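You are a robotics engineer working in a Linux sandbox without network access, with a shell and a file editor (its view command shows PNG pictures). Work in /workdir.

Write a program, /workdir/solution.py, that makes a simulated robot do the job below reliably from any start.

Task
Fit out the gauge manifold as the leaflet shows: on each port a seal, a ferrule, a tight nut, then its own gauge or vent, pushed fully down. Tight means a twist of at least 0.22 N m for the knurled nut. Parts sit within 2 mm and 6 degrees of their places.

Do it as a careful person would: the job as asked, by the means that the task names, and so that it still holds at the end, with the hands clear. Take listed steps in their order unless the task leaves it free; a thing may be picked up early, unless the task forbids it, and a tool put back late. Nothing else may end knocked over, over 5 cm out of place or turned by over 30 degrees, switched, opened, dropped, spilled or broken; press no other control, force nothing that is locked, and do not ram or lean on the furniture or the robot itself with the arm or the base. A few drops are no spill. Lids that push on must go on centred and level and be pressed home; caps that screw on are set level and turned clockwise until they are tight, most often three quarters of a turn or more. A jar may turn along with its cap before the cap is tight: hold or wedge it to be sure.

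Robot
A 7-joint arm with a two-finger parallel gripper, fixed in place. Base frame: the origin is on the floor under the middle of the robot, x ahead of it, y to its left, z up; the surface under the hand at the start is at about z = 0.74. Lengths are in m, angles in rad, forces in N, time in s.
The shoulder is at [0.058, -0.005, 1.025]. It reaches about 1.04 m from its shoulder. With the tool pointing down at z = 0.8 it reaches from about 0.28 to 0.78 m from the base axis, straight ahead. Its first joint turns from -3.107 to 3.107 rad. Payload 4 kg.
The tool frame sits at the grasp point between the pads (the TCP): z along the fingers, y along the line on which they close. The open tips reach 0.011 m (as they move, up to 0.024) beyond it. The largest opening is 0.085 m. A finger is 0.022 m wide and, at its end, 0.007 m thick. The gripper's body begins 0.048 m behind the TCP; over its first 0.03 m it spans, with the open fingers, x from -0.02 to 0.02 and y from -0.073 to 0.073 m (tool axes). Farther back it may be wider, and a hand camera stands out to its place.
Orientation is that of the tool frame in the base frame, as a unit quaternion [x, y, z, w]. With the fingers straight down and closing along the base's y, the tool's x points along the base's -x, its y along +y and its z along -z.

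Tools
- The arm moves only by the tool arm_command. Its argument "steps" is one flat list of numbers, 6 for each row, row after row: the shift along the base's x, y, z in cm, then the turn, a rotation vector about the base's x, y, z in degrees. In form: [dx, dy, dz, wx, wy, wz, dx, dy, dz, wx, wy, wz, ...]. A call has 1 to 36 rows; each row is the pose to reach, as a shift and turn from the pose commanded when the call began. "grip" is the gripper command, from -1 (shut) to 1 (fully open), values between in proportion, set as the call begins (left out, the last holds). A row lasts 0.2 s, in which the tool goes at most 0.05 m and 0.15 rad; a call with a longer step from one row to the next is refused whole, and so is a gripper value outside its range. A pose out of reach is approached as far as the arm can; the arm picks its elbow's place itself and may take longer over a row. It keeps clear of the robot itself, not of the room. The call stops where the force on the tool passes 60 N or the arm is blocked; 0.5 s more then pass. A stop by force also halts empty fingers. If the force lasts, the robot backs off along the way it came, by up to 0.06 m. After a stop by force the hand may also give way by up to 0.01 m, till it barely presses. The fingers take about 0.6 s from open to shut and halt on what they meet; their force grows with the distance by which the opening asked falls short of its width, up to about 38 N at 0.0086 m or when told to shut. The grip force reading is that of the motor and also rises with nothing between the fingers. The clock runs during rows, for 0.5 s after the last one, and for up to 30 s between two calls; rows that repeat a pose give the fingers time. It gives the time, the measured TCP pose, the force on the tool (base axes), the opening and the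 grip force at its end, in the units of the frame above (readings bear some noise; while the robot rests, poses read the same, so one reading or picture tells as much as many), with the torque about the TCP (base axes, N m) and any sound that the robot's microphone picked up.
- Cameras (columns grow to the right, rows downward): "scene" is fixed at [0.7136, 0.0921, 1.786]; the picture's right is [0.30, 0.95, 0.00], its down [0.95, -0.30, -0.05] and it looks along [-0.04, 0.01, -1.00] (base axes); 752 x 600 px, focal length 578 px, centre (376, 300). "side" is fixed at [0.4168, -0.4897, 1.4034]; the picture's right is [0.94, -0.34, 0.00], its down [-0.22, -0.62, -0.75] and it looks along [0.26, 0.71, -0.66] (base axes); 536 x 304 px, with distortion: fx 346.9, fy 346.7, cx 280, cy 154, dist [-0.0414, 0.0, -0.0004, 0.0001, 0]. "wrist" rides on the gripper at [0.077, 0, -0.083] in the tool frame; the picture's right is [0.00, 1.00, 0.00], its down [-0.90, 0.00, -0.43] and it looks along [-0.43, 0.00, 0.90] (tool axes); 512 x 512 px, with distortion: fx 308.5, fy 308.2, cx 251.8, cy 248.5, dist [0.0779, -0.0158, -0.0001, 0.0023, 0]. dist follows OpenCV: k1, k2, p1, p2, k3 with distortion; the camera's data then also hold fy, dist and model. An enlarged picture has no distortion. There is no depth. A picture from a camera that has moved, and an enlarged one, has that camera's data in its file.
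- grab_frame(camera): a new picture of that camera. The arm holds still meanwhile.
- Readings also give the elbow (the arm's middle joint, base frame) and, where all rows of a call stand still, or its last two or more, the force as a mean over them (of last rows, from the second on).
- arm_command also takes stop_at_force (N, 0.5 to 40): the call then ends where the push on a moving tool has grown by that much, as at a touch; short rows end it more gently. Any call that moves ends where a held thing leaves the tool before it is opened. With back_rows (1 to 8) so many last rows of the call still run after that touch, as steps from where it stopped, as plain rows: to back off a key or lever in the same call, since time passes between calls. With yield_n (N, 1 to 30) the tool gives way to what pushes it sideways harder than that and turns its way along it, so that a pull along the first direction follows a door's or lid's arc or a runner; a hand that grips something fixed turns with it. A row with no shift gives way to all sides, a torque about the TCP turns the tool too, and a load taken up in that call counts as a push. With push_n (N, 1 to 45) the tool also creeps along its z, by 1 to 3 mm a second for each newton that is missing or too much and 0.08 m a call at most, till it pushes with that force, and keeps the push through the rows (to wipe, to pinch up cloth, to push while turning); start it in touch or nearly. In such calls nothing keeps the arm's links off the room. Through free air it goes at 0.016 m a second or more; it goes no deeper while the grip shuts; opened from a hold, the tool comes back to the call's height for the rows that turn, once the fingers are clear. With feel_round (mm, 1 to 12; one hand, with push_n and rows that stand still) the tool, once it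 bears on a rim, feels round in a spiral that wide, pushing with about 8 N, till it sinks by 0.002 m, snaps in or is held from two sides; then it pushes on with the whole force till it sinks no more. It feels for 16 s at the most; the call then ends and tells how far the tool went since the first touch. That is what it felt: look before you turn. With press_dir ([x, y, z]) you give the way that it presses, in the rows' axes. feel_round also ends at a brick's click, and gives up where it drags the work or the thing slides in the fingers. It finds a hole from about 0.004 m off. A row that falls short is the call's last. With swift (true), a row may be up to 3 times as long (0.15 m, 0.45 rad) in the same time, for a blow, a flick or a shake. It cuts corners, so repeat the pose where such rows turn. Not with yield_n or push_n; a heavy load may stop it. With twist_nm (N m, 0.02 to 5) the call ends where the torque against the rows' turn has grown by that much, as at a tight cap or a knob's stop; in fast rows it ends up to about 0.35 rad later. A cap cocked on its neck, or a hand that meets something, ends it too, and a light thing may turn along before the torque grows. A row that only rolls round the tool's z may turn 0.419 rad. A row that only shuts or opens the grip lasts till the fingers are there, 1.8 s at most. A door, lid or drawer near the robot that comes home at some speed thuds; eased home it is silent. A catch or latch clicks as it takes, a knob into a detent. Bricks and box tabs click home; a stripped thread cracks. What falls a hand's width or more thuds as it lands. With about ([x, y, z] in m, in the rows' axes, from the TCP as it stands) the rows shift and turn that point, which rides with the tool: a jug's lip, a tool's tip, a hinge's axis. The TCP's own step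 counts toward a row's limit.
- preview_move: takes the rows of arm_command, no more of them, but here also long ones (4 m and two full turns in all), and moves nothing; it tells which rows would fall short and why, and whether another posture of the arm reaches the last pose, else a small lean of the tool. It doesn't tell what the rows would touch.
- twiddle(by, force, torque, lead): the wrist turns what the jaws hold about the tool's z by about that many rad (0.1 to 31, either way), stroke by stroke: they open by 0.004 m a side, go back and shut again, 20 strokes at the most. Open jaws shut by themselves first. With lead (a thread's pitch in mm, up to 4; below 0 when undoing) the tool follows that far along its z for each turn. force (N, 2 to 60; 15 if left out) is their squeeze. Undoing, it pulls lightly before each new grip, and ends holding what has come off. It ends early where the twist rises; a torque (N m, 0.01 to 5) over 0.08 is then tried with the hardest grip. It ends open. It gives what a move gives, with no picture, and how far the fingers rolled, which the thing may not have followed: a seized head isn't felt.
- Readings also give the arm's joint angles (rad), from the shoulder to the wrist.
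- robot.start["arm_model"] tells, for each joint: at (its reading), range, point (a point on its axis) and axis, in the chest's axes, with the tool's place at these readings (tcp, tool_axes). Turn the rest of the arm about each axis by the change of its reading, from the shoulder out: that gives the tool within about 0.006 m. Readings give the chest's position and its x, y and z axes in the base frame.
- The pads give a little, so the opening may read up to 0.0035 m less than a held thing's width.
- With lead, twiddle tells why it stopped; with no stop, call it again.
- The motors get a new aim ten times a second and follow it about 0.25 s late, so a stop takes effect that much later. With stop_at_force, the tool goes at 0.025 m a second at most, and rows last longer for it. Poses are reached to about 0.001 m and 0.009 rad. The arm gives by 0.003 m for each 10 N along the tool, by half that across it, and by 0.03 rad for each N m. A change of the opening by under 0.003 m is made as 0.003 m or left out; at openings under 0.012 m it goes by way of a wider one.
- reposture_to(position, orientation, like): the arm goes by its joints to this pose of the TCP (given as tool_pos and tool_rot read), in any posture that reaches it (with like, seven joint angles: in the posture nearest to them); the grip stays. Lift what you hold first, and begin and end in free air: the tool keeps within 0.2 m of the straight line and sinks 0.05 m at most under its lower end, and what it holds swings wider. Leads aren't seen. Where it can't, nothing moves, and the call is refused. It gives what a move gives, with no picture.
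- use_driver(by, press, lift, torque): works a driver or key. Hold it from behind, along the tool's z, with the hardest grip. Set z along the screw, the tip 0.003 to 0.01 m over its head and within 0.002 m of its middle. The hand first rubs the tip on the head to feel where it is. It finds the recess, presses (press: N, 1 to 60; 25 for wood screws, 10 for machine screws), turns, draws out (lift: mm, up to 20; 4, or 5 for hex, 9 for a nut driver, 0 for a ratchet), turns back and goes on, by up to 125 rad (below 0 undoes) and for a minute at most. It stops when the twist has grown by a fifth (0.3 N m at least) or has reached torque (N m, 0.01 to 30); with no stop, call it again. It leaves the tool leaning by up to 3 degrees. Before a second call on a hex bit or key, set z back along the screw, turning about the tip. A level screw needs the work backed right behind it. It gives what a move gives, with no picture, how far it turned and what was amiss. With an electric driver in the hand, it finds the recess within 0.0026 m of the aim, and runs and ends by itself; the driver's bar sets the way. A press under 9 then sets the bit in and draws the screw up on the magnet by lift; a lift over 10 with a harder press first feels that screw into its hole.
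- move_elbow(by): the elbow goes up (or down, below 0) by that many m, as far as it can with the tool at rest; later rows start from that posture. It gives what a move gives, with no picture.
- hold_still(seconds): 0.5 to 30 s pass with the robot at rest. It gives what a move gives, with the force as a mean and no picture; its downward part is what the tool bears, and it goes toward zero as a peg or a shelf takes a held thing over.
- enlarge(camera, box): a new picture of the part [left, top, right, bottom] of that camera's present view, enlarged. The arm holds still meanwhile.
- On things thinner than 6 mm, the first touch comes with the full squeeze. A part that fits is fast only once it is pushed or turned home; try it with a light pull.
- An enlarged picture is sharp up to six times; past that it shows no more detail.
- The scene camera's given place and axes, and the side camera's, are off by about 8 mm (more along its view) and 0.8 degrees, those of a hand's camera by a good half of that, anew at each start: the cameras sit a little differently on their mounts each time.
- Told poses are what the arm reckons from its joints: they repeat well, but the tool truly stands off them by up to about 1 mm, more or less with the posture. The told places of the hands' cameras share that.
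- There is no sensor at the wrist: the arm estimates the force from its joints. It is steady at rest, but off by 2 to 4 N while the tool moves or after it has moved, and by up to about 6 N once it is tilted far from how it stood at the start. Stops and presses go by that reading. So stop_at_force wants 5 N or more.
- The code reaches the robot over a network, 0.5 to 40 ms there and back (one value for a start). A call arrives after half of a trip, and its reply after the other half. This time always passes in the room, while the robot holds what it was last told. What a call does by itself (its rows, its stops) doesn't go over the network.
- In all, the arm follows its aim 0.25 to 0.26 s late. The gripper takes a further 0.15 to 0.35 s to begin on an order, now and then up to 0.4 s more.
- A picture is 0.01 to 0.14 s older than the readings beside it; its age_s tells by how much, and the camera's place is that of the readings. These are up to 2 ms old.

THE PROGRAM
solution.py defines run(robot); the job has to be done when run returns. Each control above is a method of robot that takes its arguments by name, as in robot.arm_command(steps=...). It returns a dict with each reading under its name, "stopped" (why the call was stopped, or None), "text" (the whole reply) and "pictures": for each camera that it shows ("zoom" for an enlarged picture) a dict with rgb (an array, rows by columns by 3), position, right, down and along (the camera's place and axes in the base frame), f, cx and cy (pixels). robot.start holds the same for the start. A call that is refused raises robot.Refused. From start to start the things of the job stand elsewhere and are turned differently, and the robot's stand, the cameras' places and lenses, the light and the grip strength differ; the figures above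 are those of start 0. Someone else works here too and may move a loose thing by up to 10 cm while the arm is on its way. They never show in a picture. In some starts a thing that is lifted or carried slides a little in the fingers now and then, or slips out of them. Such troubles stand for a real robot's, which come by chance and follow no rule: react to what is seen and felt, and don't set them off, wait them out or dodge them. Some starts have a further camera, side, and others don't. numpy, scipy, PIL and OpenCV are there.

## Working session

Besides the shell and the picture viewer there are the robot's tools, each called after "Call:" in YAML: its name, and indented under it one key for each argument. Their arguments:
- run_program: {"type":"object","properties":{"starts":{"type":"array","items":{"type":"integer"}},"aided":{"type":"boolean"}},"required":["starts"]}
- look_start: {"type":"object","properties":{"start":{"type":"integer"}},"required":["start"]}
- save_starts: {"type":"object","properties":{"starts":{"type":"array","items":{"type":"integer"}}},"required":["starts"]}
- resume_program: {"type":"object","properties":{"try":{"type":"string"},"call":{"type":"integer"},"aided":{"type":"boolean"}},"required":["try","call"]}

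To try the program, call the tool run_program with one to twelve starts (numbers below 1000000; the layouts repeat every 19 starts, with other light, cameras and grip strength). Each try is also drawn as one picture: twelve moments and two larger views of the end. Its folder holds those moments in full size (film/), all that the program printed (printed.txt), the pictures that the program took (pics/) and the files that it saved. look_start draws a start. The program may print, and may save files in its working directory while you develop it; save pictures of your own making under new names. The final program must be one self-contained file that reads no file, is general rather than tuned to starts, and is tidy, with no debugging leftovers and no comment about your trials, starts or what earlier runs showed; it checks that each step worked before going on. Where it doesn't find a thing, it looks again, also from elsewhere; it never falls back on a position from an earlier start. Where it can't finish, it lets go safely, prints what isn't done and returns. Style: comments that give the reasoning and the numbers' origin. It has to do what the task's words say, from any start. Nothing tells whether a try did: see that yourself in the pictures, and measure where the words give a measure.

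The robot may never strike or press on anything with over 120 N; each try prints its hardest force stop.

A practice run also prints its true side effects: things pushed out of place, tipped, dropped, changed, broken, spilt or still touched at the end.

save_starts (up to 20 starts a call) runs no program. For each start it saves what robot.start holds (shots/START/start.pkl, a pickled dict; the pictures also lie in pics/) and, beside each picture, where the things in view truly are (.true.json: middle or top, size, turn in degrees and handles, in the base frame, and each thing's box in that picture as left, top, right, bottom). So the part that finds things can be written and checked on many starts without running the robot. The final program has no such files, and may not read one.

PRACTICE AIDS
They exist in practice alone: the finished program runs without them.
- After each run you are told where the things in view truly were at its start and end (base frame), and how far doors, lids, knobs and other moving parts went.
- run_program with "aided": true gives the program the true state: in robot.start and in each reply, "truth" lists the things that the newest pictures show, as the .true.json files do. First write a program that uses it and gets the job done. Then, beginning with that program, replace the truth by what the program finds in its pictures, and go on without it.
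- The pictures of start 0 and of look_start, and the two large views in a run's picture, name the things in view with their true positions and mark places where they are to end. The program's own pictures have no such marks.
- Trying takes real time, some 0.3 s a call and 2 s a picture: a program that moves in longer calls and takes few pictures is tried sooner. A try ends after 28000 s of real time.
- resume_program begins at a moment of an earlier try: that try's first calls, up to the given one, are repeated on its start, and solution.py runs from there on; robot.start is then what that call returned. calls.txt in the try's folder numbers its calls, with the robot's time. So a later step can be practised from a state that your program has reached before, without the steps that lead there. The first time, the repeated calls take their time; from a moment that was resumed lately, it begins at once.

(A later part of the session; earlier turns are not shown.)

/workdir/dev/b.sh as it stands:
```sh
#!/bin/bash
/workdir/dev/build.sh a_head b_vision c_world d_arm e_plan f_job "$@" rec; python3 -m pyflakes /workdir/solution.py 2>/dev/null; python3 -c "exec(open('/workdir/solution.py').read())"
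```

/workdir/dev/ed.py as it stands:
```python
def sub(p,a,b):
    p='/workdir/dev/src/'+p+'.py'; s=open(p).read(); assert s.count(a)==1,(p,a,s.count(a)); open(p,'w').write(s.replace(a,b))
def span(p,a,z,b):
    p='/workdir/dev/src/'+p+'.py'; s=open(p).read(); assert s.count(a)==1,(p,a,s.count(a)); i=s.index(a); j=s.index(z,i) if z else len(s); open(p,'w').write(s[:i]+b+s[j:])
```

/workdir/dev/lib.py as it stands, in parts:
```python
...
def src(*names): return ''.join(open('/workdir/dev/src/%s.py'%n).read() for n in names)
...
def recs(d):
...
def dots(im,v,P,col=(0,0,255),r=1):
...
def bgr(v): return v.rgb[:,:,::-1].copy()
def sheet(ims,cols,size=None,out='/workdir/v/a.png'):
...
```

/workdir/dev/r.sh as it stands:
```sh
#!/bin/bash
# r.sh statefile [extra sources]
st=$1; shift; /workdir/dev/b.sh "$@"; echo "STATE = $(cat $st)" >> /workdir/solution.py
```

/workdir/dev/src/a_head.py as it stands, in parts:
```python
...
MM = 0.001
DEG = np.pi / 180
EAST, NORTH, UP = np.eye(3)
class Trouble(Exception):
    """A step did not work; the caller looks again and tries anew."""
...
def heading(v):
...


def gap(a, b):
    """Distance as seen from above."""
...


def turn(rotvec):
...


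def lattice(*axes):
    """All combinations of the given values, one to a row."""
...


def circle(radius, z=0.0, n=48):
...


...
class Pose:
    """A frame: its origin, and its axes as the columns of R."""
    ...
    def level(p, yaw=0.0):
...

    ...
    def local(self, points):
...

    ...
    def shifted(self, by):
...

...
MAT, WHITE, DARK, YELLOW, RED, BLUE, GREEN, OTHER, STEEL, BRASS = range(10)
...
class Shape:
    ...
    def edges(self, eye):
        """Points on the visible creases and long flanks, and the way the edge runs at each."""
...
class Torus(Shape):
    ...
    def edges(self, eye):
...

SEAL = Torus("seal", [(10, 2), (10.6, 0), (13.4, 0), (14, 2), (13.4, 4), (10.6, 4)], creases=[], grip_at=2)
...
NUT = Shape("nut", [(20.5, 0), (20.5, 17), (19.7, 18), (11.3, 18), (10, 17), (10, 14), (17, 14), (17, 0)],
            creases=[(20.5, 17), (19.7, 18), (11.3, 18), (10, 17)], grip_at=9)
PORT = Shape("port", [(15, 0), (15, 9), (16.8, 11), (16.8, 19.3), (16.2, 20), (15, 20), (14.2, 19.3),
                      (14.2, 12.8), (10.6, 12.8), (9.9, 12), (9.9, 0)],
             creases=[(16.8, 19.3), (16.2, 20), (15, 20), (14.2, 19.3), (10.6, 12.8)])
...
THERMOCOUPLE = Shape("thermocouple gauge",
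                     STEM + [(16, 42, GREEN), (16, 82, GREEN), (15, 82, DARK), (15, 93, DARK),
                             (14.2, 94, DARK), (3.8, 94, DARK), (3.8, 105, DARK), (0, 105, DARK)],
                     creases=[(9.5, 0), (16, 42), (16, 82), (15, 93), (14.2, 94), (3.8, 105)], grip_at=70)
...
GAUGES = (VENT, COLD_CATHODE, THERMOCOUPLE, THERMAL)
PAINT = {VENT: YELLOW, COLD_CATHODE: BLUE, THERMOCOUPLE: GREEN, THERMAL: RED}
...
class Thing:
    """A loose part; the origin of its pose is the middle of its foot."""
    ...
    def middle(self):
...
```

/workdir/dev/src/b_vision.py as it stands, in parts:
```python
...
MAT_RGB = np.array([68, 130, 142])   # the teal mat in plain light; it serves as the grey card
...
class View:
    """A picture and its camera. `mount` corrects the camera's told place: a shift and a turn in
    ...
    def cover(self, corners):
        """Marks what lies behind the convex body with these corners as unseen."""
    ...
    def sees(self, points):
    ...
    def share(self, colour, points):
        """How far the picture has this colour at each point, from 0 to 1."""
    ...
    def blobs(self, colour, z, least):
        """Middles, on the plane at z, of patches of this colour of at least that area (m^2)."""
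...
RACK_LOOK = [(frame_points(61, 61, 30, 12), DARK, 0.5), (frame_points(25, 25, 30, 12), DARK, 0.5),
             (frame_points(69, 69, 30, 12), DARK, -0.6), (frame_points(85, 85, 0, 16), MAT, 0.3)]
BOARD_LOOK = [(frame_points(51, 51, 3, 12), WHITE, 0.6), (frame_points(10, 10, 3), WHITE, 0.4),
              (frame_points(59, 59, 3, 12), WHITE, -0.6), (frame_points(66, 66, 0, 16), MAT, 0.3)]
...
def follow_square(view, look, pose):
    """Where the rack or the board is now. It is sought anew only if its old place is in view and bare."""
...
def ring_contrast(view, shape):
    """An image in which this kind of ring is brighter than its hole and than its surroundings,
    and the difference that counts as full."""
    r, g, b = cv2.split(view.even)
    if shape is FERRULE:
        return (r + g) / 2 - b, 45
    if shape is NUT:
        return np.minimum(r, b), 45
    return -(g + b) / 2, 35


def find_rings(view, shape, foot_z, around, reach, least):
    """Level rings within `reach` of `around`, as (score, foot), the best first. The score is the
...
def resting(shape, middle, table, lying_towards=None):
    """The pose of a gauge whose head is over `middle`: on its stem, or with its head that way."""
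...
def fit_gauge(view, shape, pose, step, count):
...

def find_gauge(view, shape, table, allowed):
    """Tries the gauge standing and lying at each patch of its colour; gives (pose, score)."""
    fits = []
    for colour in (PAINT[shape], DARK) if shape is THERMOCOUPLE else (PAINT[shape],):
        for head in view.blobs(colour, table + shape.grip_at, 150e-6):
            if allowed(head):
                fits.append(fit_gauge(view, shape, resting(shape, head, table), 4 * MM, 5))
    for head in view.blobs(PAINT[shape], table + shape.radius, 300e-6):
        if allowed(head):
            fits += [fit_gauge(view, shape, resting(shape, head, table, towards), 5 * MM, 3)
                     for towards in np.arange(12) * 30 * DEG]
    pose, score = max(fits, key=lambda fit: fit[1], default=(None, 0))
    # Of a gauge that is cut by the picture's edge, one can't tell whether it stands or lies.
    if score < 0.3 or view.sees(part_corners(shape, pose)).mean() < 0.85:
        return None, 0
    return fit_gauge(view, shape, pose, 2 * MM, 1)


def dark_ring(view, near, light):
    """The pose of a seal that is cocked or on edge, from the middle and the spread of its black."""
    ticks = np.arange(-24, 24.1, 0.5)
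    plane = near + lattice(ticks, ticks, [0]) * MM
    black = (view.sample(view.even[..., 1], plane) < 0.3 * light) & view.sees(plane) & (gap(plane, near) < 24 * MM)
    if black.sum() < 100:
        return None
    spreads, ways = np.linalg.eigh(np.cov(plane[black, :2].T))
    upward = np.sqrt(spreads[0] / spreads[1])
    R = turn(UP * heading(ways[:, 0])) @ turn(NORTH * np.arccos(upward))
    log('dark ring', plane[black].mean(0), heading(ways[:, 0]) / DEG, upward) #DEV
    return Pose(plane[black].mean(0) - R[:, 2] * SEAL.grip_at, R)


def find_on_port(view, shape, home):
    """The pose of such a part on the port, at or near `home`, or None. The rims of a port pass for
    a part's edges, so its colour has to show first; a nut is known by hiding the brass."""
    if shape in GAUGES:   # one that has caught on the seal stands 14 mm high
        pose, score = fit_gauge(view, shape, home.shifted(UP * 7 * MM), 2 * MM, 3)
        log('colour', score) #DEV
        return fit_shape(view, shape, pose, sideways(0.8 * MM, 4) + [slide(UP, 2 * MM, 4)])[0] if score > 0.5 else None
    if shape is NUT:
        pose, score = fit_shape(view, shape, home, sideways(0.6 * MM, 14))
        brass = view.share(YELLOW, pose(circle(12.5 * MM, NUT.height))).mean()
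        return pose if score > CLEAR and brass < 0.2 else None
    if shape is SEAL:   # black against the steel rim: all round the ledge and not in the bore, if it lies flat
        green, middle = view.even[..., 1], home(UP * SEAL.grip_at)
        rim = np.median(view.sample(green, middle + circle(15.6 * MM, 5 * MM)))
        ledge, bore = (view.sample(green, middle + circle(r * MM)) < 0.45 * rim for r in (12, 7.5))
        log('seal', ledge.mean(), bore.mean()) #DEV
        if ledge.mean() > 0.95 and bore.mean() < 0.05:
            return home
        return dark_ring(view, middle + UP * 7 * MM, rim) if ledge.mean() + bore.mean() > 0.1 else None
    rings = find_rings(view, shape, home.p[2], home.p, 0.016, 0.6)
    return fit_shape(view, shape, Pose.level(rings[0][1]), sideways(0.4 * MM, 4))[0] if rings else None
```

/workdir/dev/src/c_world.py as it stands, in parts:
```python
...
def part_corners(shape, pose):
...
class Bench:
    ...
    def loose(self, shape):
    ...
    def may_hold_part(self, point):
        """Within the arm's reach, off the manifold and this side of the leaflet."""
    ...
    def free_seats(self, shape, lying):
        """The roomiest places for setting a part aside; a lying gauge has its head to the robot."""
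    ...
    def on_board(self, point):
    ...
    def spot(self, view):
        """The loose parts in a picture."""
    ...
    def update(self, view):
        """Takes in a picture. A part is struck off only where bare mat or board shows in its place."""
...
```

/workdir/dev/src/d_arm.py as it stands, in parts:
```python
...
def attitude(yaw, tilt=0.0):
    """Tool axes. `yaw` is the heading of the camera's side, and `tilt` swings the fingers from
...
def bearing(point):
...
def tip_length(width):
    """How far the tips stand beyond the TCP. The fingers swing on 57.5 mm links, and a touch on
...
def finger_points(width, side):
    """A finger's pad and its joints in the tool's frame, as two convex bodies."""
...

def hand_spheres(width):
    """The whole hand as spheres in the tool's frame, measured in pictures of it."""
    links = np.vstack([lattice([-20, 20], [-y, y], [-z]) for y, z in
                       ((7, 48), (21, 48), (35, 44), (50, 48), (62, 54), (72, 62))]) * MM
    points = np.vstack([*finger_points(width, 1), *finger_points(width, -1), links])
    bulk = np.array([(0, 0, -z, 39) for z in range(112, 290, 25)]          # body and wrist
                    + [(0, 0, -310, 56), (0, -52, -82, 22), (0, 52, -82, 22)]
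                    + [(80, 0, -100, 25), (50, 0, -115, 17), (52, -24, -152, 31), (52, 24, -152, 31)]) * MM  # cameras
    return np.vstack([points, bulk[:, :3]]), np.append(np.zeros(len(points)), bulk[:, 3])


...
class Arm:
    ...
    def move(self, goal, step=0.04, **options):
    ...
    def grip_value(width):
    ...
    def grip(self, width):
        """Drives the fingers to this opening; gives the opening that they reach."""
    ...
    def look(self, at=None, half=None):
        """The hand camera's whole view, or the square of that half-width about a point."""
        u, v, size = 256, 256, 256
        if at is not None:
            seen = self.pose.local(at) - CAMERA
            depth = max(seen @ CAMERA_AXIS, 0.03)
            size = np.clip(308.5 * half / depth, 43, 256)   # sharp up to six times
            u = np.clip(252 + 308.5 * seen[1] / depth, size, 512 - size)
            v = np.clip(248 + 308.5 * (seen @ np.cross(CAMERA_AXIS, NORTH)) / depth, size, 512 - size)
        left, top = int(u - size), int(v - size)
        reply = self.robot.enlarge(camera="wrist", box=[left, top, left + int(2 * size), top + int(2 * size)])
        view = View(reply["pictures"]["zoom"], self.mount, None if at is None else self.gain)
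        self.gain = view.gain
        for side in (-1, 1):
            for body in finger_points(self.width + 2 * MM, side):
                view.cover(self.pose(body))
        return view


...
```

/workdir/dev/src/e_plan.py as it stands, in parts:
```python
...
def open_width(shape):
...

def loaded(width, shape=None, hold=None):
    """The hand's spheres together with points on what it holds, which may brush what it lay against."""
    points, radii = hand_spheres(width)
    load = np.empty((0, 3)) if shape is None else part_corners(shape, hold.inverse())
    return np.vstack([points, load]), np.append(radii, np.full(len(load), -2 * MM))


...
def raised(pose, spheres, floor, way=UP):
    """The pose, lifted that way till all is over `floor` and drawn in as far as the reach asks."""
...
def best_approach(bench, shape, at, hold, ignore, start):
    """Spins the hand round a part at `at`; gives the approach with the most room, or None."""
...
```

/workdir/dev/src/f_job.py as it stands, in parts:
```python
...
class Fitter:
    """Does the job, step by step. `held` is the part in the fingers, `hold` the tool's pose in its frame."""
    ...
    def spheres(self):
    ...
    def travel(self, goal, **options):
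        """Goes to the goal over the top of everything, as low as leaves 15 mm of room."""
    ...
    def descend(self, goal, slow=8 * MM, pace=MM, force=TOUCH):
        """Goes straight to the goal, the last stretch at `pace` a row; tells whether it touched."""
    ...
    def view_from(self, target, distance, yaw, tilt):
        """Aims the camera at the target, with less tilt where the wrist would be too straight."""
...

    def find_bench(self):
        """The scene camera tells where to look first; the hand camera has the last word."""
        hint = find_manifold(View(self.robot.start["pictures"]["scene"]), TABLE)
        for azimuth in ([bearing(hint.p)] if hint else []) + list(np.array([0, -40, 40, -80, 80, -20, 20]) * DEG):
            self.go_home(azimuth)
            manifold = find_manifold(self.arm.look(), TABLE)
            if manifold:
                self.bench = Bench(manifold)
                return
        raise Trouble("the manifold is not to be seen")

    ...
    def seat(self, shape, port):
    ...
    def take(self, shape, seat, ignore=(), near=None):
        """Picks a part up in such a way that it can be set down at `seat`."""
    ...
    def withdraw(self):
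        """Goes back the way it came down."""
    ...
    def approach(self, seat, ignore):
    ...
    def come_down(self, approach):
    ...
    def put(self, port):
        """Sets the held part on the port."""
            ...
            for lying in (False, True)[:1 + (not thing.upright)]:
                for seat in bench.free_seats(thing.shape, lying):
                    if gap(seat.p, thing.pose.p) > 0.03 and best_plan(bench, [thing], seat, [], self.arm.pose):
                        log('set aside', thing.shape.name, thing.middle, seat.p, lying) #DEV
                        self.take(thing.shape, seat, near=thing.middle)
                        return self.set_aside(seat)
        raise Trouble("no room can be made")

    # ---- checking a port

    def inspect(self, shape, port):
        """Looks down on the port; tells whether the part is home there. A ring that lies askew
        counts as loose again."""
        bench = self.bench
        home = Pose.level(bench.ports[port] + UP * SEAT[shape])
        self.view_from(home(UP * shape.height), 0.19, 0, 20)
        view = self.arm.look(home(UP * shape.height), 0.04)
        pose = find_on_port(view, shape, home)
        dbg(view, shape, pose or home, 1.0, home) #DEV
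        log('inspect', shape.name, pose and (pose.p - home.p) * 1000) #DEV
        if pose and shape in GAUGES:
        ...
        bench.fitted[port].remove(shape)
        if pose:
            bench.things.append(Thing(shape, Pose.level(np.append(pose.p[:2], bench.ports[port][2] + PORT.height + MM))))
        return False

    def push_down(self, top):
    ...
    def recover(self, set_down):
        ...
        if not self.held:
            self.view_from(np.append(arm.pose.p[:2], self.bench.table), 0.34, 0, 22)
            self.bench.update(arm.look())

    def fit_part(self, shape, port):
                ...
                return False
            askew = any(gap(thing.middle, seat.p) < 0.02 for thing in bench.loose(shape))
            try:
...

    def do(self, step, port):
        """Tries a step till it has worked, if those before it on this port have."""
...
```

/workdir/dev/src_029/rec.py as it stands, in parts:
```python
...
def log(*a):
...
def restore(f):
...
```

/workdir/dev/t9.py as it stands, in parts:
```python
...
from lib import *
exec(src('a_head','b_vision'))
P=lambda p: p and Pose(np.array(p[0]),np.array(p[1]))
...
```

```bash
cd /workdir; cat > /tmp/e2.py <<'EOF'
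import sys; sys.path.insert(0,'/workdir/dev')
from ed import *
sub('b_vision', '''    """The pose of a seal that is cocked or on edge, from the middle and the spread of its black."""''',
'''    """A seal that is cocked or on edge, seen from above: its pose as if it stood on edge, from the
    middle and the long way of its black."""''')
sub('b_vision', '''    spreads, ways = np.linalg.eigh(np.cov(plane[black, :2].T))
    upward = np.sqrt(spreads[0] / spreads[1])
    R = turn(UP * heading(ways[:, 0])) @ turn(NORTH * np.arccos(upward))
    log('dark ring', plane[black].mean(0), heading(ways[:, 0]) / DEG, upward) #DEV
''', '''    spreads, ways = np.linalg.eigh(np.cov(plane[black, :2].T))
    R = turn(UP * heading(ways[:, 0])) @ turn(NORTH * 90 * DEG)
    log('dark ring', plane[black].mean(0), heading(ways[:, 0]) / DEG, np.sqrt(spreads[0] / spreads[1]), black.sum() / 4) #DEV
''')
sub('b_vision', 'dark_ring(view, middle + UP * 7 * MM, rim)', 'dark_ring(view, middle + UP * 6 * MM, rim)')
sub('e_plan', '''def loaded(width''', '''def pinch_hold(side):
    """The tool's pose in a seal's frame, with a pad on each face and the tips at the middle."""
    R = np.array([side * NORTH, side * UP, EAST]).T
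    return Pose(UP * SEAL.grip_at - EAST * tip_length(SEAL.height), R)


def loaded(width''')
sub('f_job', '''    # ---- checking a port
''', '''    def lay_flat(self, thing):
        """A seal that is cocked in a port or stands on edge is pinched by its faces, stood on
        free mat, and pushed over with the side of a finger."""
        arm, bench = self.arm, self.bench
        bench.things.remove(thing)
        self.view_from(thing.middle, 0.19, 0, 20)
        pose = dark_ring(arm.look(thing.middle, 0.04), thing.middle, MAT_RGB[1])
        picks = pose and [best_approach(bench, SEAL, pose, pinch_hold(side), range(len(bench.ports)), arm.pose) for side in (-1, 1)]
        seats = bench.free_seats(NUT, False)
        if not (pose and any(picks) and seats):
            raise Trouble("the seal can't be laid flat")
        pick = min(filter(None, picks), key=lambda approach: approach.cost)
        self.travel(pick.hover, grip=arm.grip_value(open_width(SEAL)))
        self.come_down(pick)
        self.descend(pick.goal, slow=4 * MM)
        arm.grip(0)
        log('pinch', arm.width, arm.reply['gripper_force'], np.array(arm.reply['ft_force'])) #DEV
        self.withdraw()
        goal = Pose(seats[0].p + UP * (SEAL.radius + 2 * MM + tip_length(0)), attitude(bearing(seats[0].p)))
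        self.travel(goal.shifted(UP * 0.02))
        self.descend(goal)
        arm.grip(open_width(SEAL))
        arm.move(goal.shifted(goal.R[:, 1] * (open_width(SEAL) / 2 + SEAL.radius)), 0.006)
        self.look_about(seats[0].p)

    # ---- checking a port
''')
sub('f_job', '''        if pose:
            bench.things.append(Thing(shape, Pose.level(np.append(pose.p[:2], bench.ports[port][2] + PORT.height + MM))))
''', '''        if pose:
            on_rim = Pose.level(np.append(pose.p[:2], bench.ports[port][2] + PORT.height + MM))
            bench.things.append(Thing(shape, pose if shape is SEAL else on_rim))
''')
sub('f_job', '''            self.view_from(np.append(arm.pose.p[:2], self.bench.table), 0.34, 0, 22)
            self.bench.update(arm.look())
''', '''            self.look_about(arm.pose.p)
''')
sub('f_job', '''    def find_bench(self):''', '''    def look_about(self, point):
        self.view_from(np.append(point[:2], self.bench.table), 0.34, 0, 22)
        self.bench.update(self.arm.look())

    def find_bench(self):''')
sub('f_job', '''            askew = any(''', '''            for thing in bench.loose(SEAL):
                if not thing.upright:
                    return self.lay_flat(thing)
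            askew = any(''')
EOF
python3 /tmp/e2.py; ls runs/031_start20/state*; grep -n "DROP\|=====" runs/031_start20/log.txt | head; sed -n 38,48p runs/031_start20/calls.txt | cut -c1-120
```

```text
runs/031_start20/state_0027.txt
runs/031_start20/state_0044.txt
runs/031_start20/state_0061.txt
runs/031_start20/state_0078.txt
runs/031_start20/state_0095.txt
18:[27] ===== seal 0
31:[44] DROP [2. 0. 0.] [(0.815, 42)]
32:[44] ===== seal 1
45:[61] DROP [ 0.  -1.5  0. ] [(0.811, 0)]
46:[61] ===== seal 2
59:[78] DROP [ 0.  -0.5  0. ] [(0.811, 0)]
60:[78] ===== seal 3
73:[95] DROP [1. 0. 0.] [(0.811, 0)]
38 63.8 s arm_command
39 67.1 s arm_command
40 68.7 s arm_command
41 69.8 s arm_command
42 71.8 s arm_command
43 73.5 s arm_command
44 73.6 s enlarge
45 76.4 s arm_command
46 76.5 s enlarge
47 79.0 s arm_command
48 79.1 s enlarge
```

```bash
cd /workdir; cat > dev/src/x9.py <<'EOF'
def run(robot):
    f = restore(Fitter(robot))
    for port in range(4):
        if f.bench.fitted[port] or port == 0: f.do(SEAL, port)
EOF
dev/r.sh runs/031_start20/state_0044.txt x9; grep -n "=====\|TROUBLE\|DROP\|inspect" runs/029_start18/log.txt | head -20; ls runs/029_start18/state*; grep -n "=====\|TROUBLE\|DROP\|inspect" runs/031_start27/log.txt | cut -c1-120
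```

```text
18:[27] ===== seal 0
31:[43] inspect seal [-0.35  0.7   0.  ]
32:[43] ===== seal 1
45:[59] inspect seal [-1.425  -0.9875  0.    ]
53:[65] TROUBLE the fingers missed the seal
57:[71] inspect seal None
70:[87] inspect seal None
72:[89] inspect seal None
85:[105] inspect seal [0.9 0.1 0. ]
86:[105] ===== seal 2
88:[107] inspect seal None
109:[127] TROUBLE no loose seal is to be seen
113:[131] inspect seal None
134:[151] TROUBLE no loose seal is to be seen
138:[155] inspect seal None
159:[175] TROUBLE no loose seal is to be seen
163:[179] inspect seal None
184:[199] TROUBLE no loose seal is to be seen
188:[203] inspect seal None
209:[223] TROUBLE no loose seal is to be seen
runs/029_start18/state_0027.txt
runs/029_start18/state_0043.txt
runs/029_start18/state_0105.txt
runs/029_start18/state_0297.txt
runs/029_start18/state_0489.txt
runs/029_start18/state_0505.txt
runs/029_start18/state_0543.txt
runs/029_start18/state_0559.txt
runs/029_start18/state_0588.txt
runs/029_start18/state_0614.txt
runs/029_start18/state_0673.txt
runs/029_start18/state_0692.txt
18:[27] ===== seal 0
31:[44] DROP [ 0.  -0.5  0. ] [(0.811, 0)]
32:[44] ===== seal 1
45:[61] DROP [2. 0. 0.] [(0.811, 0)]
46:[61] ===== seal 2
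59:[78] DROP [ 0. -1.  0.] [(0.811, 0)]
60:[78] ===== seal 3
69:[86] TROUBLE stopped in row 6: the held thing left the tool; the commanded pose is now the measured one
72:[89] TROUBLE there is no room to take the seal
82:[97] TROUBLE the fingers missed the seal
86:[103] DROP [0.  1.5 0. ] []
```

Call:
resume_program:
  try: "031_start20"
  call: 44
  aided: true

```text
start 20: the program ran to its end; ended at 129 s after 35 calls; force stops 0; side effects: none; picture: runs/032_start20/film.png
truly, at the start (base frame, m): rubber seal middle [0.644, -0.123, 0.757], turned -124.0 degrees; brass ferrule middle [0.633, 0.076, 0.745], turned -145.0 degrees; thermal gauge middle [0.671, 0.284, 0.794], turned 43.0 degrees; rubber seal middle [0.678, -0.073, 0.757], turned -124.0 degrees; brass ferrule middle [0.687, 0.142, 0.745], turned -100.0 degrees; thermocouple gauge middle [0.766, 0.567, 0.793], turned 91.0 degrees; rubber seal middle [0.595, -0.089, 0.757], turned -124.0 degrees; brass ferrule middle [0.452, 0.607, 0.745], turned 88.0 degrees; cold cathode gauge middle [0.625, 0.462, 0.795], turned -105.0 degrees; rubber seal middle [0.629, -0.039, 0.757], turned -124.0 degrees; brass ferrule middle [0.418, 0.119, 0.745], turned -125.0 degrees; vent fitting middle [0.402, 0.415, 0.786], turned 146.0 degrees; knurled nut middle [0.474, 0.449, 0.749], turned -63.0 degrees; knurled nut middle [0.496, 0.269, 0.749], turned -69.0 degrees; knurled nut middle [0.459, -0.074, 0.749], turned -170.0 degrees; knurled nut middle [0.423, 0.013, 0.749], turned 77.0 degrees
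truly, at the end (base frame, m): rubber seal middle [0.644, -0.123, 0.757], turned -124.0 degrees; brass ferrule middle [0.633, 0.076, 0.745], turned -145.0 degrees; thermal gauge middle [0.671, 0.284, 0.794], turned 43.0 degrees; rubber seal middle [0.678, -0.073, 0.757], turned -124.0 degrees; brass ferrule middle [0.687, 0.142, 0.745], turned -100.0 degrees; thermocouple gauge middle [0.766, 0.567, 0.793], turned 91.0 degrees; rubber seal middle [0.585, 0.139, 0.811], turned -89.0 degrees; brass ferrule middle [0.452, 0.607, 0.745], turned 88.0 degrees; cold cathode gauge middle [0.625, 0.462, 0.795], turned -105.0 degrees; rubber seal middle [0.384, 0.295, 0.742], turned -1.0 degrees; brass ferrule middle [0.418, 0.119, 0.745], turned -125.0 degrees; vent fitting middle [0.402, 0.415, 0.786], turned 146.0 degrees; knurled nut middle [0.474, 0.449, 0.749], turned -63.0 degrees; knurled nut middle [0.496, 0.269, 0.749], turned -69.0 degrees; knurled nut middle [0.459, -0.074, 0.749], turned -170.0 degrees; knurled nut middle [0.423, 0.013, 0.749], turned 77.0 degrees
calls 34 wall 59
```

```bash
cd /workdir; cut -c1-170 runs/032_start20/log.txt | grep -v travel; sed -n 68,70p runs/029_start18/calls.txt
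```

```text
[0] ===== seal 0
[2] seal 0.5417 0.2917
[2] dark ring [0.5807 0.1408 0.8169] -86.47 0.5441 414.8
[2] inspect seal [-4.5394  4.0969  8.    ]
[4] dark ring [0.5794 0.1437 0.8169] -100.5 0.4321 349.8
[7] descend [-0.2598 -0.1112 -0.3668] [0.5 1.4 2.4] 
[8] pinch 0.0023 38.4 [-1.8  0.5  2.5]
[11] descend [ 0.1    -0.3    -0.0098] [0.  0.5 1.8] 
[15] things nut(0.460 -0.074 1.50) thermal(0.672 0.282 0.82) cold ca(0.626 0.460 0.88) thermoc(0.768 0.565 0.82) ferrule(0.453 0.605 1.33) nut(0.426 0.013 1.09) ferrule(0
[15] plan seal [0.3842 0.2942 0.7419] tilt 0 higher 0 room 40.7 21.77 cost 0.2252
[17] things nut(0.460 -0.074 1.50) thermal(0.672 0.282 0.82) cold ca(0.626 0.460 0.88) thermoc(0.768 0.565 0.82) ferrule(0.453 0.605 1.33) nut(0.426 0.013 1.09) ferrule(0
[17] plan seal [ 0.5951 -0.0885  0.7569] tilt 0 higher 0 room 12.77 21.77 cost 0.2434
[19] things nut(0.460 -0.074 1.50) thermal(0.672 0.282 0.82) cold ca(0.626 0.460 0.88) thermoc(0.768 0.565 0.82) ferrule(0.453 0.605 1.33) ferrule(0.687 0.140 1.30) nut(0
[19] plan seal [ 0.5951 -0.091   0.7569] tilt 0 higher 0 room 12.77 21.77 cost 0.04808
[21] measure seal [ 0.5946 -0.0898  0.7549] [-0.5156  1.1719  0.    ] 3.078 
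[22] descend [0.2121 0.1337 0.2336] [ 1.2 -0.4  2.7] 
[23] grip 0.0129 34.4 [ 1.2 -0.5  3.1]
[26] hold seal w 0.0129 [ 0.39  0.29 -0.  ] 4.324 | [0.32 0.27 0.  ] pitch 1.484 4.901 tilt 0.2412 TRUE [-0.2 -0.9 -0.2] tilt 0
[27] port 0 port [-0.05   -0.1625  0.    ] 4.487
[29] descend [ 0.1666 -0.3752 -0.0004] [0.8 1.1 3. ] 
[34] seal 1 0
[34] inspect seal [0. 0. 0.]
68 105.1 s arm_command
69 105.2 s enlarge
70 107.0 s arm_command
```

```bash
cd /workdir; cat > dev/src/x9.py <<'EOF'
def run(robot):
    f = restore(Fitter(robot))
    f.arm.grip(0.04); f.arm.move(raised(f.arm.pose, f.spheres(), 0.9))
    f.bench.fitted[1].append(SEAL); f.inspect(SEAL, 1)
    for thing in f.bench.loose(SEAL):
        if not thing.upright: f.lay_flat(thing)
    f.bench.things = [t for t in f.bench.things if t.shape is not SEAL or not f.bench.on_board(t.middle)]
    f.take(SEAL, f.seat(SEAL, 1), [1]); f.put(1); f.inspect(SEAL, 1)
EOF
dev/r.sh runs/029_start18/state_0043.txt x9
```

```text
(no output)
```

Call:
resume_program:
  try: "029_start18"
  call: 69
  aided: true

```text
start 18: the program ran to its end; ended at 161 s after 37 calls; force stops 0; side effects: none; picture: runs/033_start18/film.png
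truly, at the start (base frame, m): rubber seal middle [0.701, -0.187, 0.757], turned -102.0 degrees; brass ferrule middle [0.516, 0.282, 0.745], turned 55.0 degrees; thermal gauge middle [0.877, 0.398, 0.794], turned 172.0 degrees; rubber seal middle [0.713, -0.129, 0.757], turned -102.0 degrees; brass ferrule middle [0.473, 0.198, 0.745], turned 87.0 degrees; thermocouple gauge middle [0.717, 0.548, 0.793], turned -31.0 degrees; rubber seal middle [0.642, -0.175, 0.757], turned -102.0 degrees; brass ferrule middle [0.484, 0.392, 0.745], turned 139.0 degrees; cold cathode gauge middle [0.564, 0.197, 0.795], turned -106.0 degrees; rubber seal middle [0.655, -0.117, 0.757], turned -102.0 degrees; brass ferrule middle [0.805, 0.418, 0.745], turned 121.0 degrees; vent fitting middle [0.722, 0.137, 0.786], turned -58.0 degrees; knurled nut middle [0.579, 0.106, 0.749], turned 151.0 degrees; knurled nut middle [0.791, -0.284, 0.749], turned 143.0 degrees; knurled nut middle [0.567, -0.133, 0.749], turned 129.0 degrees; knurled nut middle [0.507, 0.058, 0.749], turned 46.0 degrees
truly, at the end (base frame, m): brass ferrule middle [0.516, 0.282, 0.745], turned 55.0 degrees; thermal gauge middle [0.877, 0.398, 0.794], turned 172.0 degrees; rubber seal middle [0.685, 0.07, 0.811], turned -103.0 degrees; brass ferrule middle [0.473, 0.198, 0.745], turned 87.0 degrees; thermocouple gauge middle [0.717, 0.548, 0.793], turned -31.0 degrees; rubber seal middle [0.685, -0.01, 0.811], turned -99.0 degrees; brass ferrule middle [0.484, 0.392, 0.745], turned 139.0 degrees; cold cathode gauge middle [0.564, 0.197, 0.795], turned -106.0 degrees; rubber seal middle [0.654, -0.117, 0.757], turned -102.0 degrees; brass ferrule middle [0.805, 0.418, 0.745], turned 121.0 degrees; vent fitting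 middle [0.722, 0.137, 0.786], turned -58.0 degrees; knurled nut middle [0.579, 0.106, 0.749], turned 151.0 degrees; knurled nut middle [0.791, -0.284, 0.749], turned 143.0 degrees; knurled nut middle [0.567, -0.133, 0.749], turned 129.0 degrees; knurled nut middle [0.507, 0.058, 0.749], turned 46.0 degrees; seal board middle [0.678, -0.152, 0.747], turned -102.0 degrees
calls 36 wall 60
```

```bash
cd /workdir; cut -c1-170 runs/033_start18/log.txt | grep -v "travel\|things"
```

```text
[4] seal 0.1042 0.2083
[4] dark ring [0.6758 0.07   0.8165] -88.37 0.5307 341.8
[4] inspect seal [-8.1015  1.7486  8.    ]
[6] dark ring [0.6845 0.07   0.8165] -79.84 0.1802 122.8
[9] descend [ 0.0092  0.008  -0.1713] [-0.1 -2.7 -0.7] 
[10] pinch 0.002 24.2 [-0.1 -1.4 -0.9]
[13] descend [ 0.4    -0.3     0.5857] [ 0.1  0.8 -0.4] 
[19] plan seal [ 0.7115 -0.1273  0.7565] tilt 0 higher 0 room 7.441 21.77 cost 0.5366
[21] plan seal [ 0.7126 -0.1288  0.7565] tilt 0 higher 0 room 8.228 21.77 cost 0.3041
[23] measure seal [ 0.7126 -0.1282  0.7545] [-0.0313  0.5469  0.    ] 2.654 
[24] descend [ 0.517  -0.0691 -0.0709] [ 0.   0.  -0.2] 
[25] grip 0.0133 23.9 [-0.9 -0.1 -0.6]
[28] hold seal w 0.0133 [0.33 0.13 0.  ] 4.911 | [0.29 0.13 0.  ] pitch 1.016 5.394 tilt 0 TRUE [-0.5  0.3  0.7] tilt 0
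[29] port 1 port [ 0.2 -0.1  0. ] 4.947
[31] descend [-0.3503  0.3739 -0.    ] [ 0.1  0.1 -0.5] 
[36] seal 1 0
[36] inspect seal [0. 0. 0.]
```

```bash
cd /workdir; grep things runs/033_start18/log.txt | grep -o "^\[[0-9]*\]\|seal([^)]*)" | tr '\n' ' '; python3 - <<'EOF'
import sys; sys.path.insert(0,'dev')
from lib import *
R=recs('033_start18')
for i,(n,kw,o) in enumerate(R):
    if i in (10,11,12,13,14,15,16,17,37): print(i,n,o.get('tool_pos'),[(t['centre'],t['tilt']) for t in o.get('truth') or [] if 'rubber' in t['name']])
EOF
```

```text
[17] seal(0.710 -0.129 1.38) seal(0.653 -0.117 1.31) [19] seal(0.711 -0.127 1.43) seal(0.653 -0.115 0.99) [21] seal(0.713 -0.129 1.32) seal(0.654 -0.116 1.29) 10 arm_command [0.6845, 0.07, 0.8401] [([0.685, 0.07, 0.817], 90), ([0.685, -0.01, 0.811], 0)]
11 arm_command [0.6842, 0.0703, 0.9135] [([0.685, 0.07, 0.89], 90), ([0.685, -0.01, 0.811], 0)]
12 arm_command [0.4634, -0.1899, 0.7987] [([0.464, -0.19, 0.775], 90), ([0.685, -0.01, 0.811], 0)]
13 arm_command [0.464, -0.1899, 0.7796] [([0.465, -0.19, 0.756], 90), ([0.685, -0.01, 0.811], 0)]
14 arm_command [0.4634, -0.1896, 0.7793] [([0.461, -0.189, 0.753], 90), ([0.685, -0.01, 0.811], 0)]
15 arm_command [0.4502, -0.2187, 0.7794] [([0.454, -0.204, 0.742], 0), ([0.685, -0.01, 0.811], 0)]
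16 arm_command [0.4459, -0.1811, 0.9734] [([0.454, -0.204, 0.742], 0), ([0.685, -0.01, 0.811], 0)]
17 enlarge None [([0.454, -0.204, 0.742], 0), ([0.713, -0.129, 0.757], 0), ([0.685, -0.01, 0.811], 0), ([0.654, -0.117, 0.757], 0)]
```

```bash
cd /workdir; python3 - <<'EOF'
import sys; sys.path.insert(0,'dev')
from lib import *
exec(src('a_head','b_vision','c_world','d_arm'))
R=recs('033_start18'); S=eval(open('runs/029_start18/state_0043.txt').read())
v=View(R[17][2]['pictures']['zoom'],np.array(S['mount']))
print(v.gain, v.rgb.shape)
print(find_rings(v,SEAL,0.74,np.array([0.454,-0.204,0.74]),0.05,0.3))
im=bgr(v); dots(im,v,np.array([0.454,-0.204,0.742])+circle(0.02)); cv2.imwrite('v/a.png',im)
EOF
```

```text
[0.85  0.935 0.966] (512, 512, 3)
[(np.float32(1.3385937), array([ 0.453, -0.203,  0.74 ]))]
```

View /workdir/v/a.png

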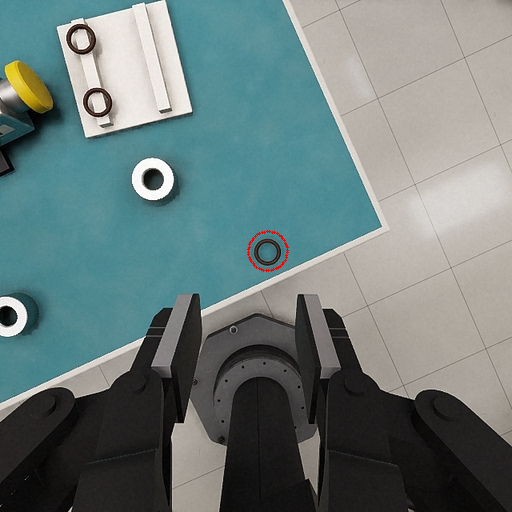

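```bash
cd /workdir; cat >> dev/lib.py <<'EOF'
def bench_of(G, path):
    S=eval(open(path).read()); P=lambda p: p and G['Pose'](np.array(p[0]), np.array(p[1])); N={s.name:s for s in G['RINGS']+G['GAUGES']}
    m,*rest=map(P,S['poses']); b=G['Bench'](m); b.rack,b.board,b.leaflet=rest
    b.things=[G['Thing'](N[n],P(p),s) for n,p,s in S['things']]; b.fitted=[[N[n] for n in x] for x in S['fitted']]; b.spots=np.array(S.get('spots',b.spots))
    return b,np.array(S['mount'])
EOF
python3 - <<'EOF'
import sys; sys.path.insert(0,'dev')
from lib import *
exec(src('a_head','b_vision','c_world','d_arm'))
R=recs('033_start18'); b,mount=bench_of(globals(),'runs/029_start18/state_0043.txt')
v=View(R[17][2]['pictures']['zoom'],mount)
print([(t.shape.name,t.middle,t.score) for t in b.spot(v)])
p=np.array([0.454,-0.204,0.74]); print(b.may_hold_part(p), v.share(MAT,p+circle(0.02)).mean(), v.sees(p+circle(0.02)).mean(), b.leaflet.local(p))
EOF
grep things runs/033_start18/log.txt | head -1
```

```text
[('nut', array([ 0.566, -0.132,  0.748]), np.float32(1.4999497)), ('nut', array([0.505, 0.057, 0.748]), np.float32(0.92249817)), ('ferrule', array([ 0.454, -0.203,  0.744]), np.float32(0.7346298)), ('seal', array([ 0.71 , -0.129,  0.756]), np.float32(1.3791528)), ('seal', array([ 0.653, -0.117,  0.756]), np.float32(1.3145422))]
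True 0.9999997 1.0 [ 0.44  -0.313  0.001]
[17] things nut(0.789 -0.283 1.50) nut(0.578 0.107 1.50) cold ca(0.563 0.197 0.89) thermoc(0.716 0.548 0.69) thermal(0.876 0.398 0.81) ferrule(0.515 0.282 1.35) ferrule(0.471 0.200 1.33) ferrule(0.483 0.392 1.32) ferrule(0.803 0.418 1.30) nut(0.566 -0.132 1.50) nut(0.505 0.057 0.92) ferrule(0.454 -0.203 0.73) seal(0.710 -0.129 1.38) seal(0.653 -0.117 1.31)
```

```bash
cd /workdir; nproc; cat > dev/t12.py <<'EOF'
import sys; sys.path.insert(0,'dev')
from lib import *
exec(src('a_head','b_vision','c_world','d_arm'))
from multiprocessing import Pool
def wides(run):
    R=recs(run); states=sorted(glob.glob(f'runs/{run}/state_*.txt')); last=None
    for i,(n,kw,o) in enumerate(R):
        if 'tool_pos' in o and o['tool_pos'] is not None: last=o
        if n!='enlarge' or kw['box']!=[0,0,512,512] or i<20 or not states: continue
        st=[s for s in states if int(s[-8:-4])<=i] or states[:1]
        b,mount=bench_of(globals(),st[-1]); v=View(o['pictures']['zoom'],mount)
        pose=Pose(np.array(last['tool_pos']),Rotation.from_quat(last['tool_rot']).as_matrix())
        for side in (-1,1):
            for body in finger_points(last['width']+2*MM,side): v.cover(pose(body))
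        yield i,b,v,o.get('truth') or []
def one(run):
    out=[]; sc={}
    for i,b,v,T in wides(run):
        b.rack=b.rack and follow_square(v,RACK_LOOK,b.rack); b.board=b.board and follow_square(v,BOARD_LOOK,b.board)
        for t in b.spot(v):
            ok=[x for x in T if t.shape.name in x['name'] and 'board' not in x['name'] and gap(np.array(x['centre']),t.middle)<0.015 and (x.get('tilt',0)<45)==t.upright]
            if ok: sc.setdefault(t.shape.name,[]).append(float(t.score))
            else: out.append('%s %d FALSE %s%s %s %.2f | %s'%(run,i,t.shape.name,'' if t.upright else ' LYING',t.middle,t.score,[(x['name'],x['centre'],x.get('tilt')) for x in T if gap(np.array(x['centre']),t.middle)<0.05]))
    return out,sc
if __name__=='__main__':
    runs=[r[5:] for a in sys.argv[1:] for r in sorted(glob.glob(f'runs/{a}*'))]; S={}
    for out,sc in Pool(8).map(one,runs):
        for l in out: print(l[:230])
        for k,x in sc.items(): S.setdefault(k,[]).extend(x)
    for k,x in S.items(): print(k,len(x),np.percentile(x,[0,2,10,50,90]))
EOF
OMP_NUM_THREADS=1 OPENBLAS_NUM_THREADS=1 timeout 570 python3 dev/t12.py 031
```

```text
2
031_start19 25 FALSE cold cathode gauge LYING [0.826 0.585 0.765] 0.76 | [('cold cathode gauge', [0.795, 0.562, 0.795], 0)]
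031_start20 22 FALSE vent fitting LYING [0.618 0.102 0.753] 0.48 | [('brass ferrule', [0.633, 0.076, 0.745], 0)]
031_start20 22 FALSE thermocouple gauge [ 0.317 -0.171  0.792] 0.43 | []
031_start21 63 FALSE vent fitting LYING [ 0.62  -0.076  0.753] 0.50 | [('brass ferrule', [0.572, -0.065, 0.745], 0), ('rubber seal', [0.643, -0.119, 0.757], 0)]
031_start22 80 FALSE vent fitting LYING [ 0.461 -0.619  0.753] 0.52 | [('brass ferrule', [0.44, -0.596, 0.745], 0)]
031_start23 22 FALSE vent fitting LYING [0.721 0.045 0.753] 0.43 | [('brass ferrule', [0.688, 0.05, 0.745], 0)]
031_start24 27 FALSE vent fitting LYING [0.578 0.692 0.753] 0.53 | [('brass ferrule', [0.61, 0.686, 0.745], 0)]
031_start25 22 FALSE vent fitting LYING [0.613 0.227 0.754] 0.54 | [('brass ferrule', [0.583, 0.217, 0.745], 0)]
031_start26 22 FALSE vent fitting LYING [0.674 0.203 0.753] 0.54 | [('brass ferrule', [0.715, 0.207, 0.745], 0)]
031_start26 22 FALSE thermocouple gauge [0.361 0.185 0.793] 0.45 | []
031_start27 22 FALSE vent fitting LYING [ 0.709 -0.312  0.754] 0.55 | [('brass ferrule', [0.695, -0.283, 0.745], 0)]
031_start27 25 FALSE thermocouple gauge LYING [ 0.718 -0.154  0.756] 0.54 | [('thermocouple gauge', [0.726, -0.164, 0.793], 0)]
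031_start27 27 FALSE cold cathode gauge LYING [0.723 0.151 0.765] 0.53 | [('cold cathode gauge', [0.701, 0.109, 0.795], 0)]
031_start27 29 FALSE thermocouple gauge [ 0.241 -0.282  0.793] 0.47 | [('knurled nut', [0.248, -0.285, 0.749], 0)]
031_start27 46 FALSE thermocouple gauge [ 0.249 -0.332  0.793] 0.47 | [('knurled nut', [0.248, -0.285, 0.749], 0)]
031_start27 80 FALSE thermocouple gauge [ 0.219 -0.325  0.793] 0.47 | [('knurled nut', [0.248, -0.285, 0.749], 0)]
031_start27 93 FALSE thermocouple gauge LYING [ 0.76  -0.116  0.756] 0.65 | []
031_start28 22 FALSE vent fitting LYING [0.727 0.147 0.754] 0.44 | [('brass ferrule', [0.768, 0.156, 0.745], 0)]
031_start28 29 FALSE thermocouple gauge [ 0.537 -0.168  0.793] 0.47 | [('knurled nut', [0.507, -0.142, 0.749], 0)]
031_start28 46 FALSE thermocouple gauge [ 0.519 -0.197  0.793] 0.47 | []
nut 148 [0.812 0.843 1.011 1.499 1.5  ]
ferrule 88 [0.583 0.596 0.746 1.212 1.335]
seal 177 [0.639 0.742 1.03  1.275 1.347]
vent fitting 15 [0.651 0.657 0.746 0.891 0.914]
thermocouple gauge 15 [0.629 0.633 0.648 0.747 0.801]
thermal gauge 14 [0.626 0.628 0.66  0.775 0.851]
cold cathode gauge 16 [0.689 0.696 0.74  0.86  0.885]
```

```bash
cd /workdir; cat > /tmp/v1.py <<'EOF'
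import sys; sys.path.insert(0,'dev')
from t12 import *
ims=[]
for run,calls in (('031_start19',[25]),('031_start27',[25,27,93,29]),('031_start22',[80])):
    for i,b,v,T in wides(run):
        if i in calls:
            im=bgr(v)
            for t in b.spot(v):
                if t.shape in GAUGES: dots(im,v,t.pose(t.shape.edges(t.pose.local(v.camera.p))[0]),r=0)
            ims.append(im)
sheet(ims,3,420)
EOF
python3 /tmp/v1.py
```

```text
(no output)
```

View /workdir/v/a.png

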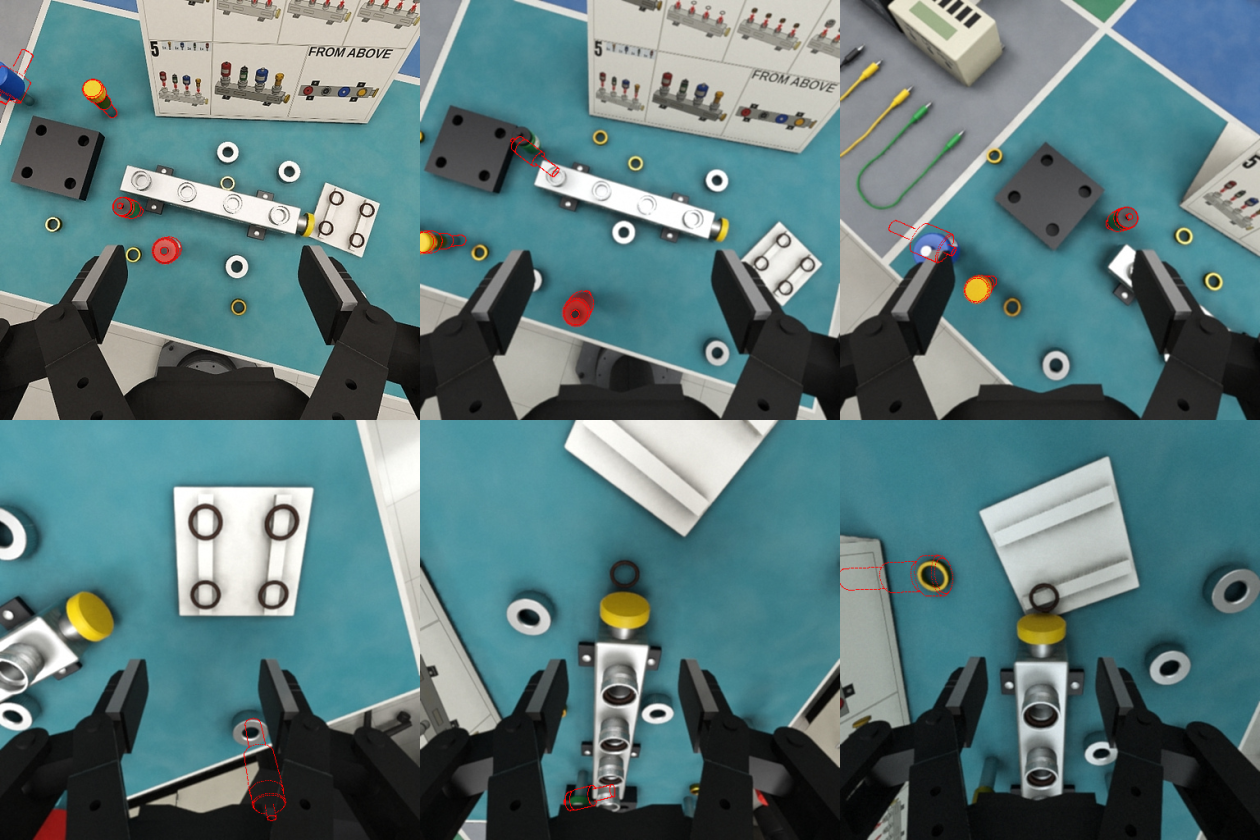

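```bash
cd /workdir; cat > /tmp/e3.py <<'EOF'
import sys; sys.path.insert(0,'/workdir/dev')
from ed import *
span('d_arm','def hand_spheres(width):','    bulk = ','''def link_points(side):
    """The links that carry a finger."""
    return np.vstack([lattice([-20, 20], [side * y], [-z]) for y, z in
                      ((7, 48), (21, 48), (35, 44), (50, 48), (62, 54), (72, 62))]) * MM


def hand_bodies(width):
    """What the hand camera sees of the hand, as convex bodies in the tool's frame."""
    bodies = [lattice([-30, 30], [-75, 75], [-52, -70]) * MM]
    for side in (-1, 1):
        pad, joints = finger_points(width, side)
        bodies += [pad, np.vstack([joints, link_points(side)[4:]])]
    return bodies


def hand_spheres(width):
    """The whole hand as spheres in the tool's frame, measured in pictures of it."""
    points = np.vstack([*finger_points(width, 1), *finger_points(width, -1), link_points(1), link_points(-1)])
''')
sub('d_arm','''        for side in (-1, 1):
            for body in finger_points(self.width + 2 * MM, side):
                view.cover(self.pose(body))
''','''        for body in hand_bodies(self.width + 2 * MM):
            view.cover(self.pose(body))
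''')
span('b_vision','def find_gauge(view','\n\n\n','''def find_gauge(view, shape, table, allowed):
    """Tries the gauge standing and lying at each patch of its colour; gives (pose, score). Of a
    gauge that is partly hidden, one can't tell whether it stands or lies."""
    fits = []
    for colour in (PAINT[shape], DARK) if shape is THERMOCOUPLE else (PAINT[shape],):
        for head in filter(allowed, view.blobs(colour, table + shape.grip_at, 150e-6)):
            fits.append(fit_gauge(view, shape, resting(shape, head, table), 4 * MM, 5))
    for head in filter(allowed, view.blobs(PAINT[shape], table + shape.radius, 300e-6)):
        if view.sees(head + circle(shape.radius + 12 * MM)).all():
            fits += [fit_gauge(view, shape, resting(shape, head, table, towards), 5 * MM, 3)
                     for towards in np.arange(12) * 30 * DEG]
    pose, score = max(fits, key=lambda fit: fit[1], default=(None, 0))
    if score < 0.3 or view.sees(part_corners(shape, pose)).mean() < 0.85:
        return None, 0
    return fit_gauge(view, shape, pose, 2 * MM, 1)''')
sub('b_vision','return (r + g) / 2 - b, 45','return np.maximum((r + g) / 2 - b, -10), 40   # else black on teal would pass for brass')
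EOF
python3 /tmp/e3.py; python3 - <<'EOF'
s=open('/workdir/dev/t12.py').read()
s=s.replace('''        for side in (-1,1):
            for body in finger_points(last['width']+2*MM,side): v.cover(pose(body))''','''        for body in hand_bodies(last['width']+2*MM): v.cover(pose(body))''').replace('Pool(8)','Pool(2)')
s=s.replace("sc.setdefault(t.shape.name,[])","sc.setdefault(t.shape.name+('' if t.upright else ' lying'),[])")
open('/workdir/dev/t12.py','w').write(s)
s=open('/tmp/v1.py').read().replace("im=bgr(v)","im=bgr(v); im[v.unseen>0,2]=160")
open('/tmp/v1.py','w').write(s)
EOF
python3 /tmp/v1.py; OMP_NUM_THREADS=1 OPENBLAS_NUM_THREADS=1 timeout 570 python3 dev/t12.py 031 029 033
```

```text
multiprocessing.pool.RemoteTraceback: 
"""
Traceback (most recent call last):
  File "/workdir/dev/t12.py", line 17, in one
    for i,b,v,T in wides(run):
                   ~~~~~^^^^^
  File "/workdir/dev/t12.py", line 6, in wides
    R=recs(run); states=sorted(glob.glob(f'runs/{run}/state_*.txt')); last=None
  File "/workdir/dev/lib.py", line 7, in recs
    out=[]; f=open(f'/workdir/runs/{d}/rec.pkl','rb')
              ~~~~^^^^^^^^^^^^^^^^^^^^^^^^^^^^^^^^^^^
FileNotFoundError: [Errno 2] No such file or directory: '/workdir/runs/029_start12/rec.pkl'
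"""

The above exception was the direct cause of the following exception:

Traceback (most recent call last):
  File "/workdir/dev/t12.py", line 26, in <module>
    for out,sc in Pool(2).map(one,runs):
                  ~~~~~~~~~~~^^^^^^^^^^
FileNotFoundError: [Errno 2] No such file or directory: '/workdir/runs/029_start12/rec.pkl'
```

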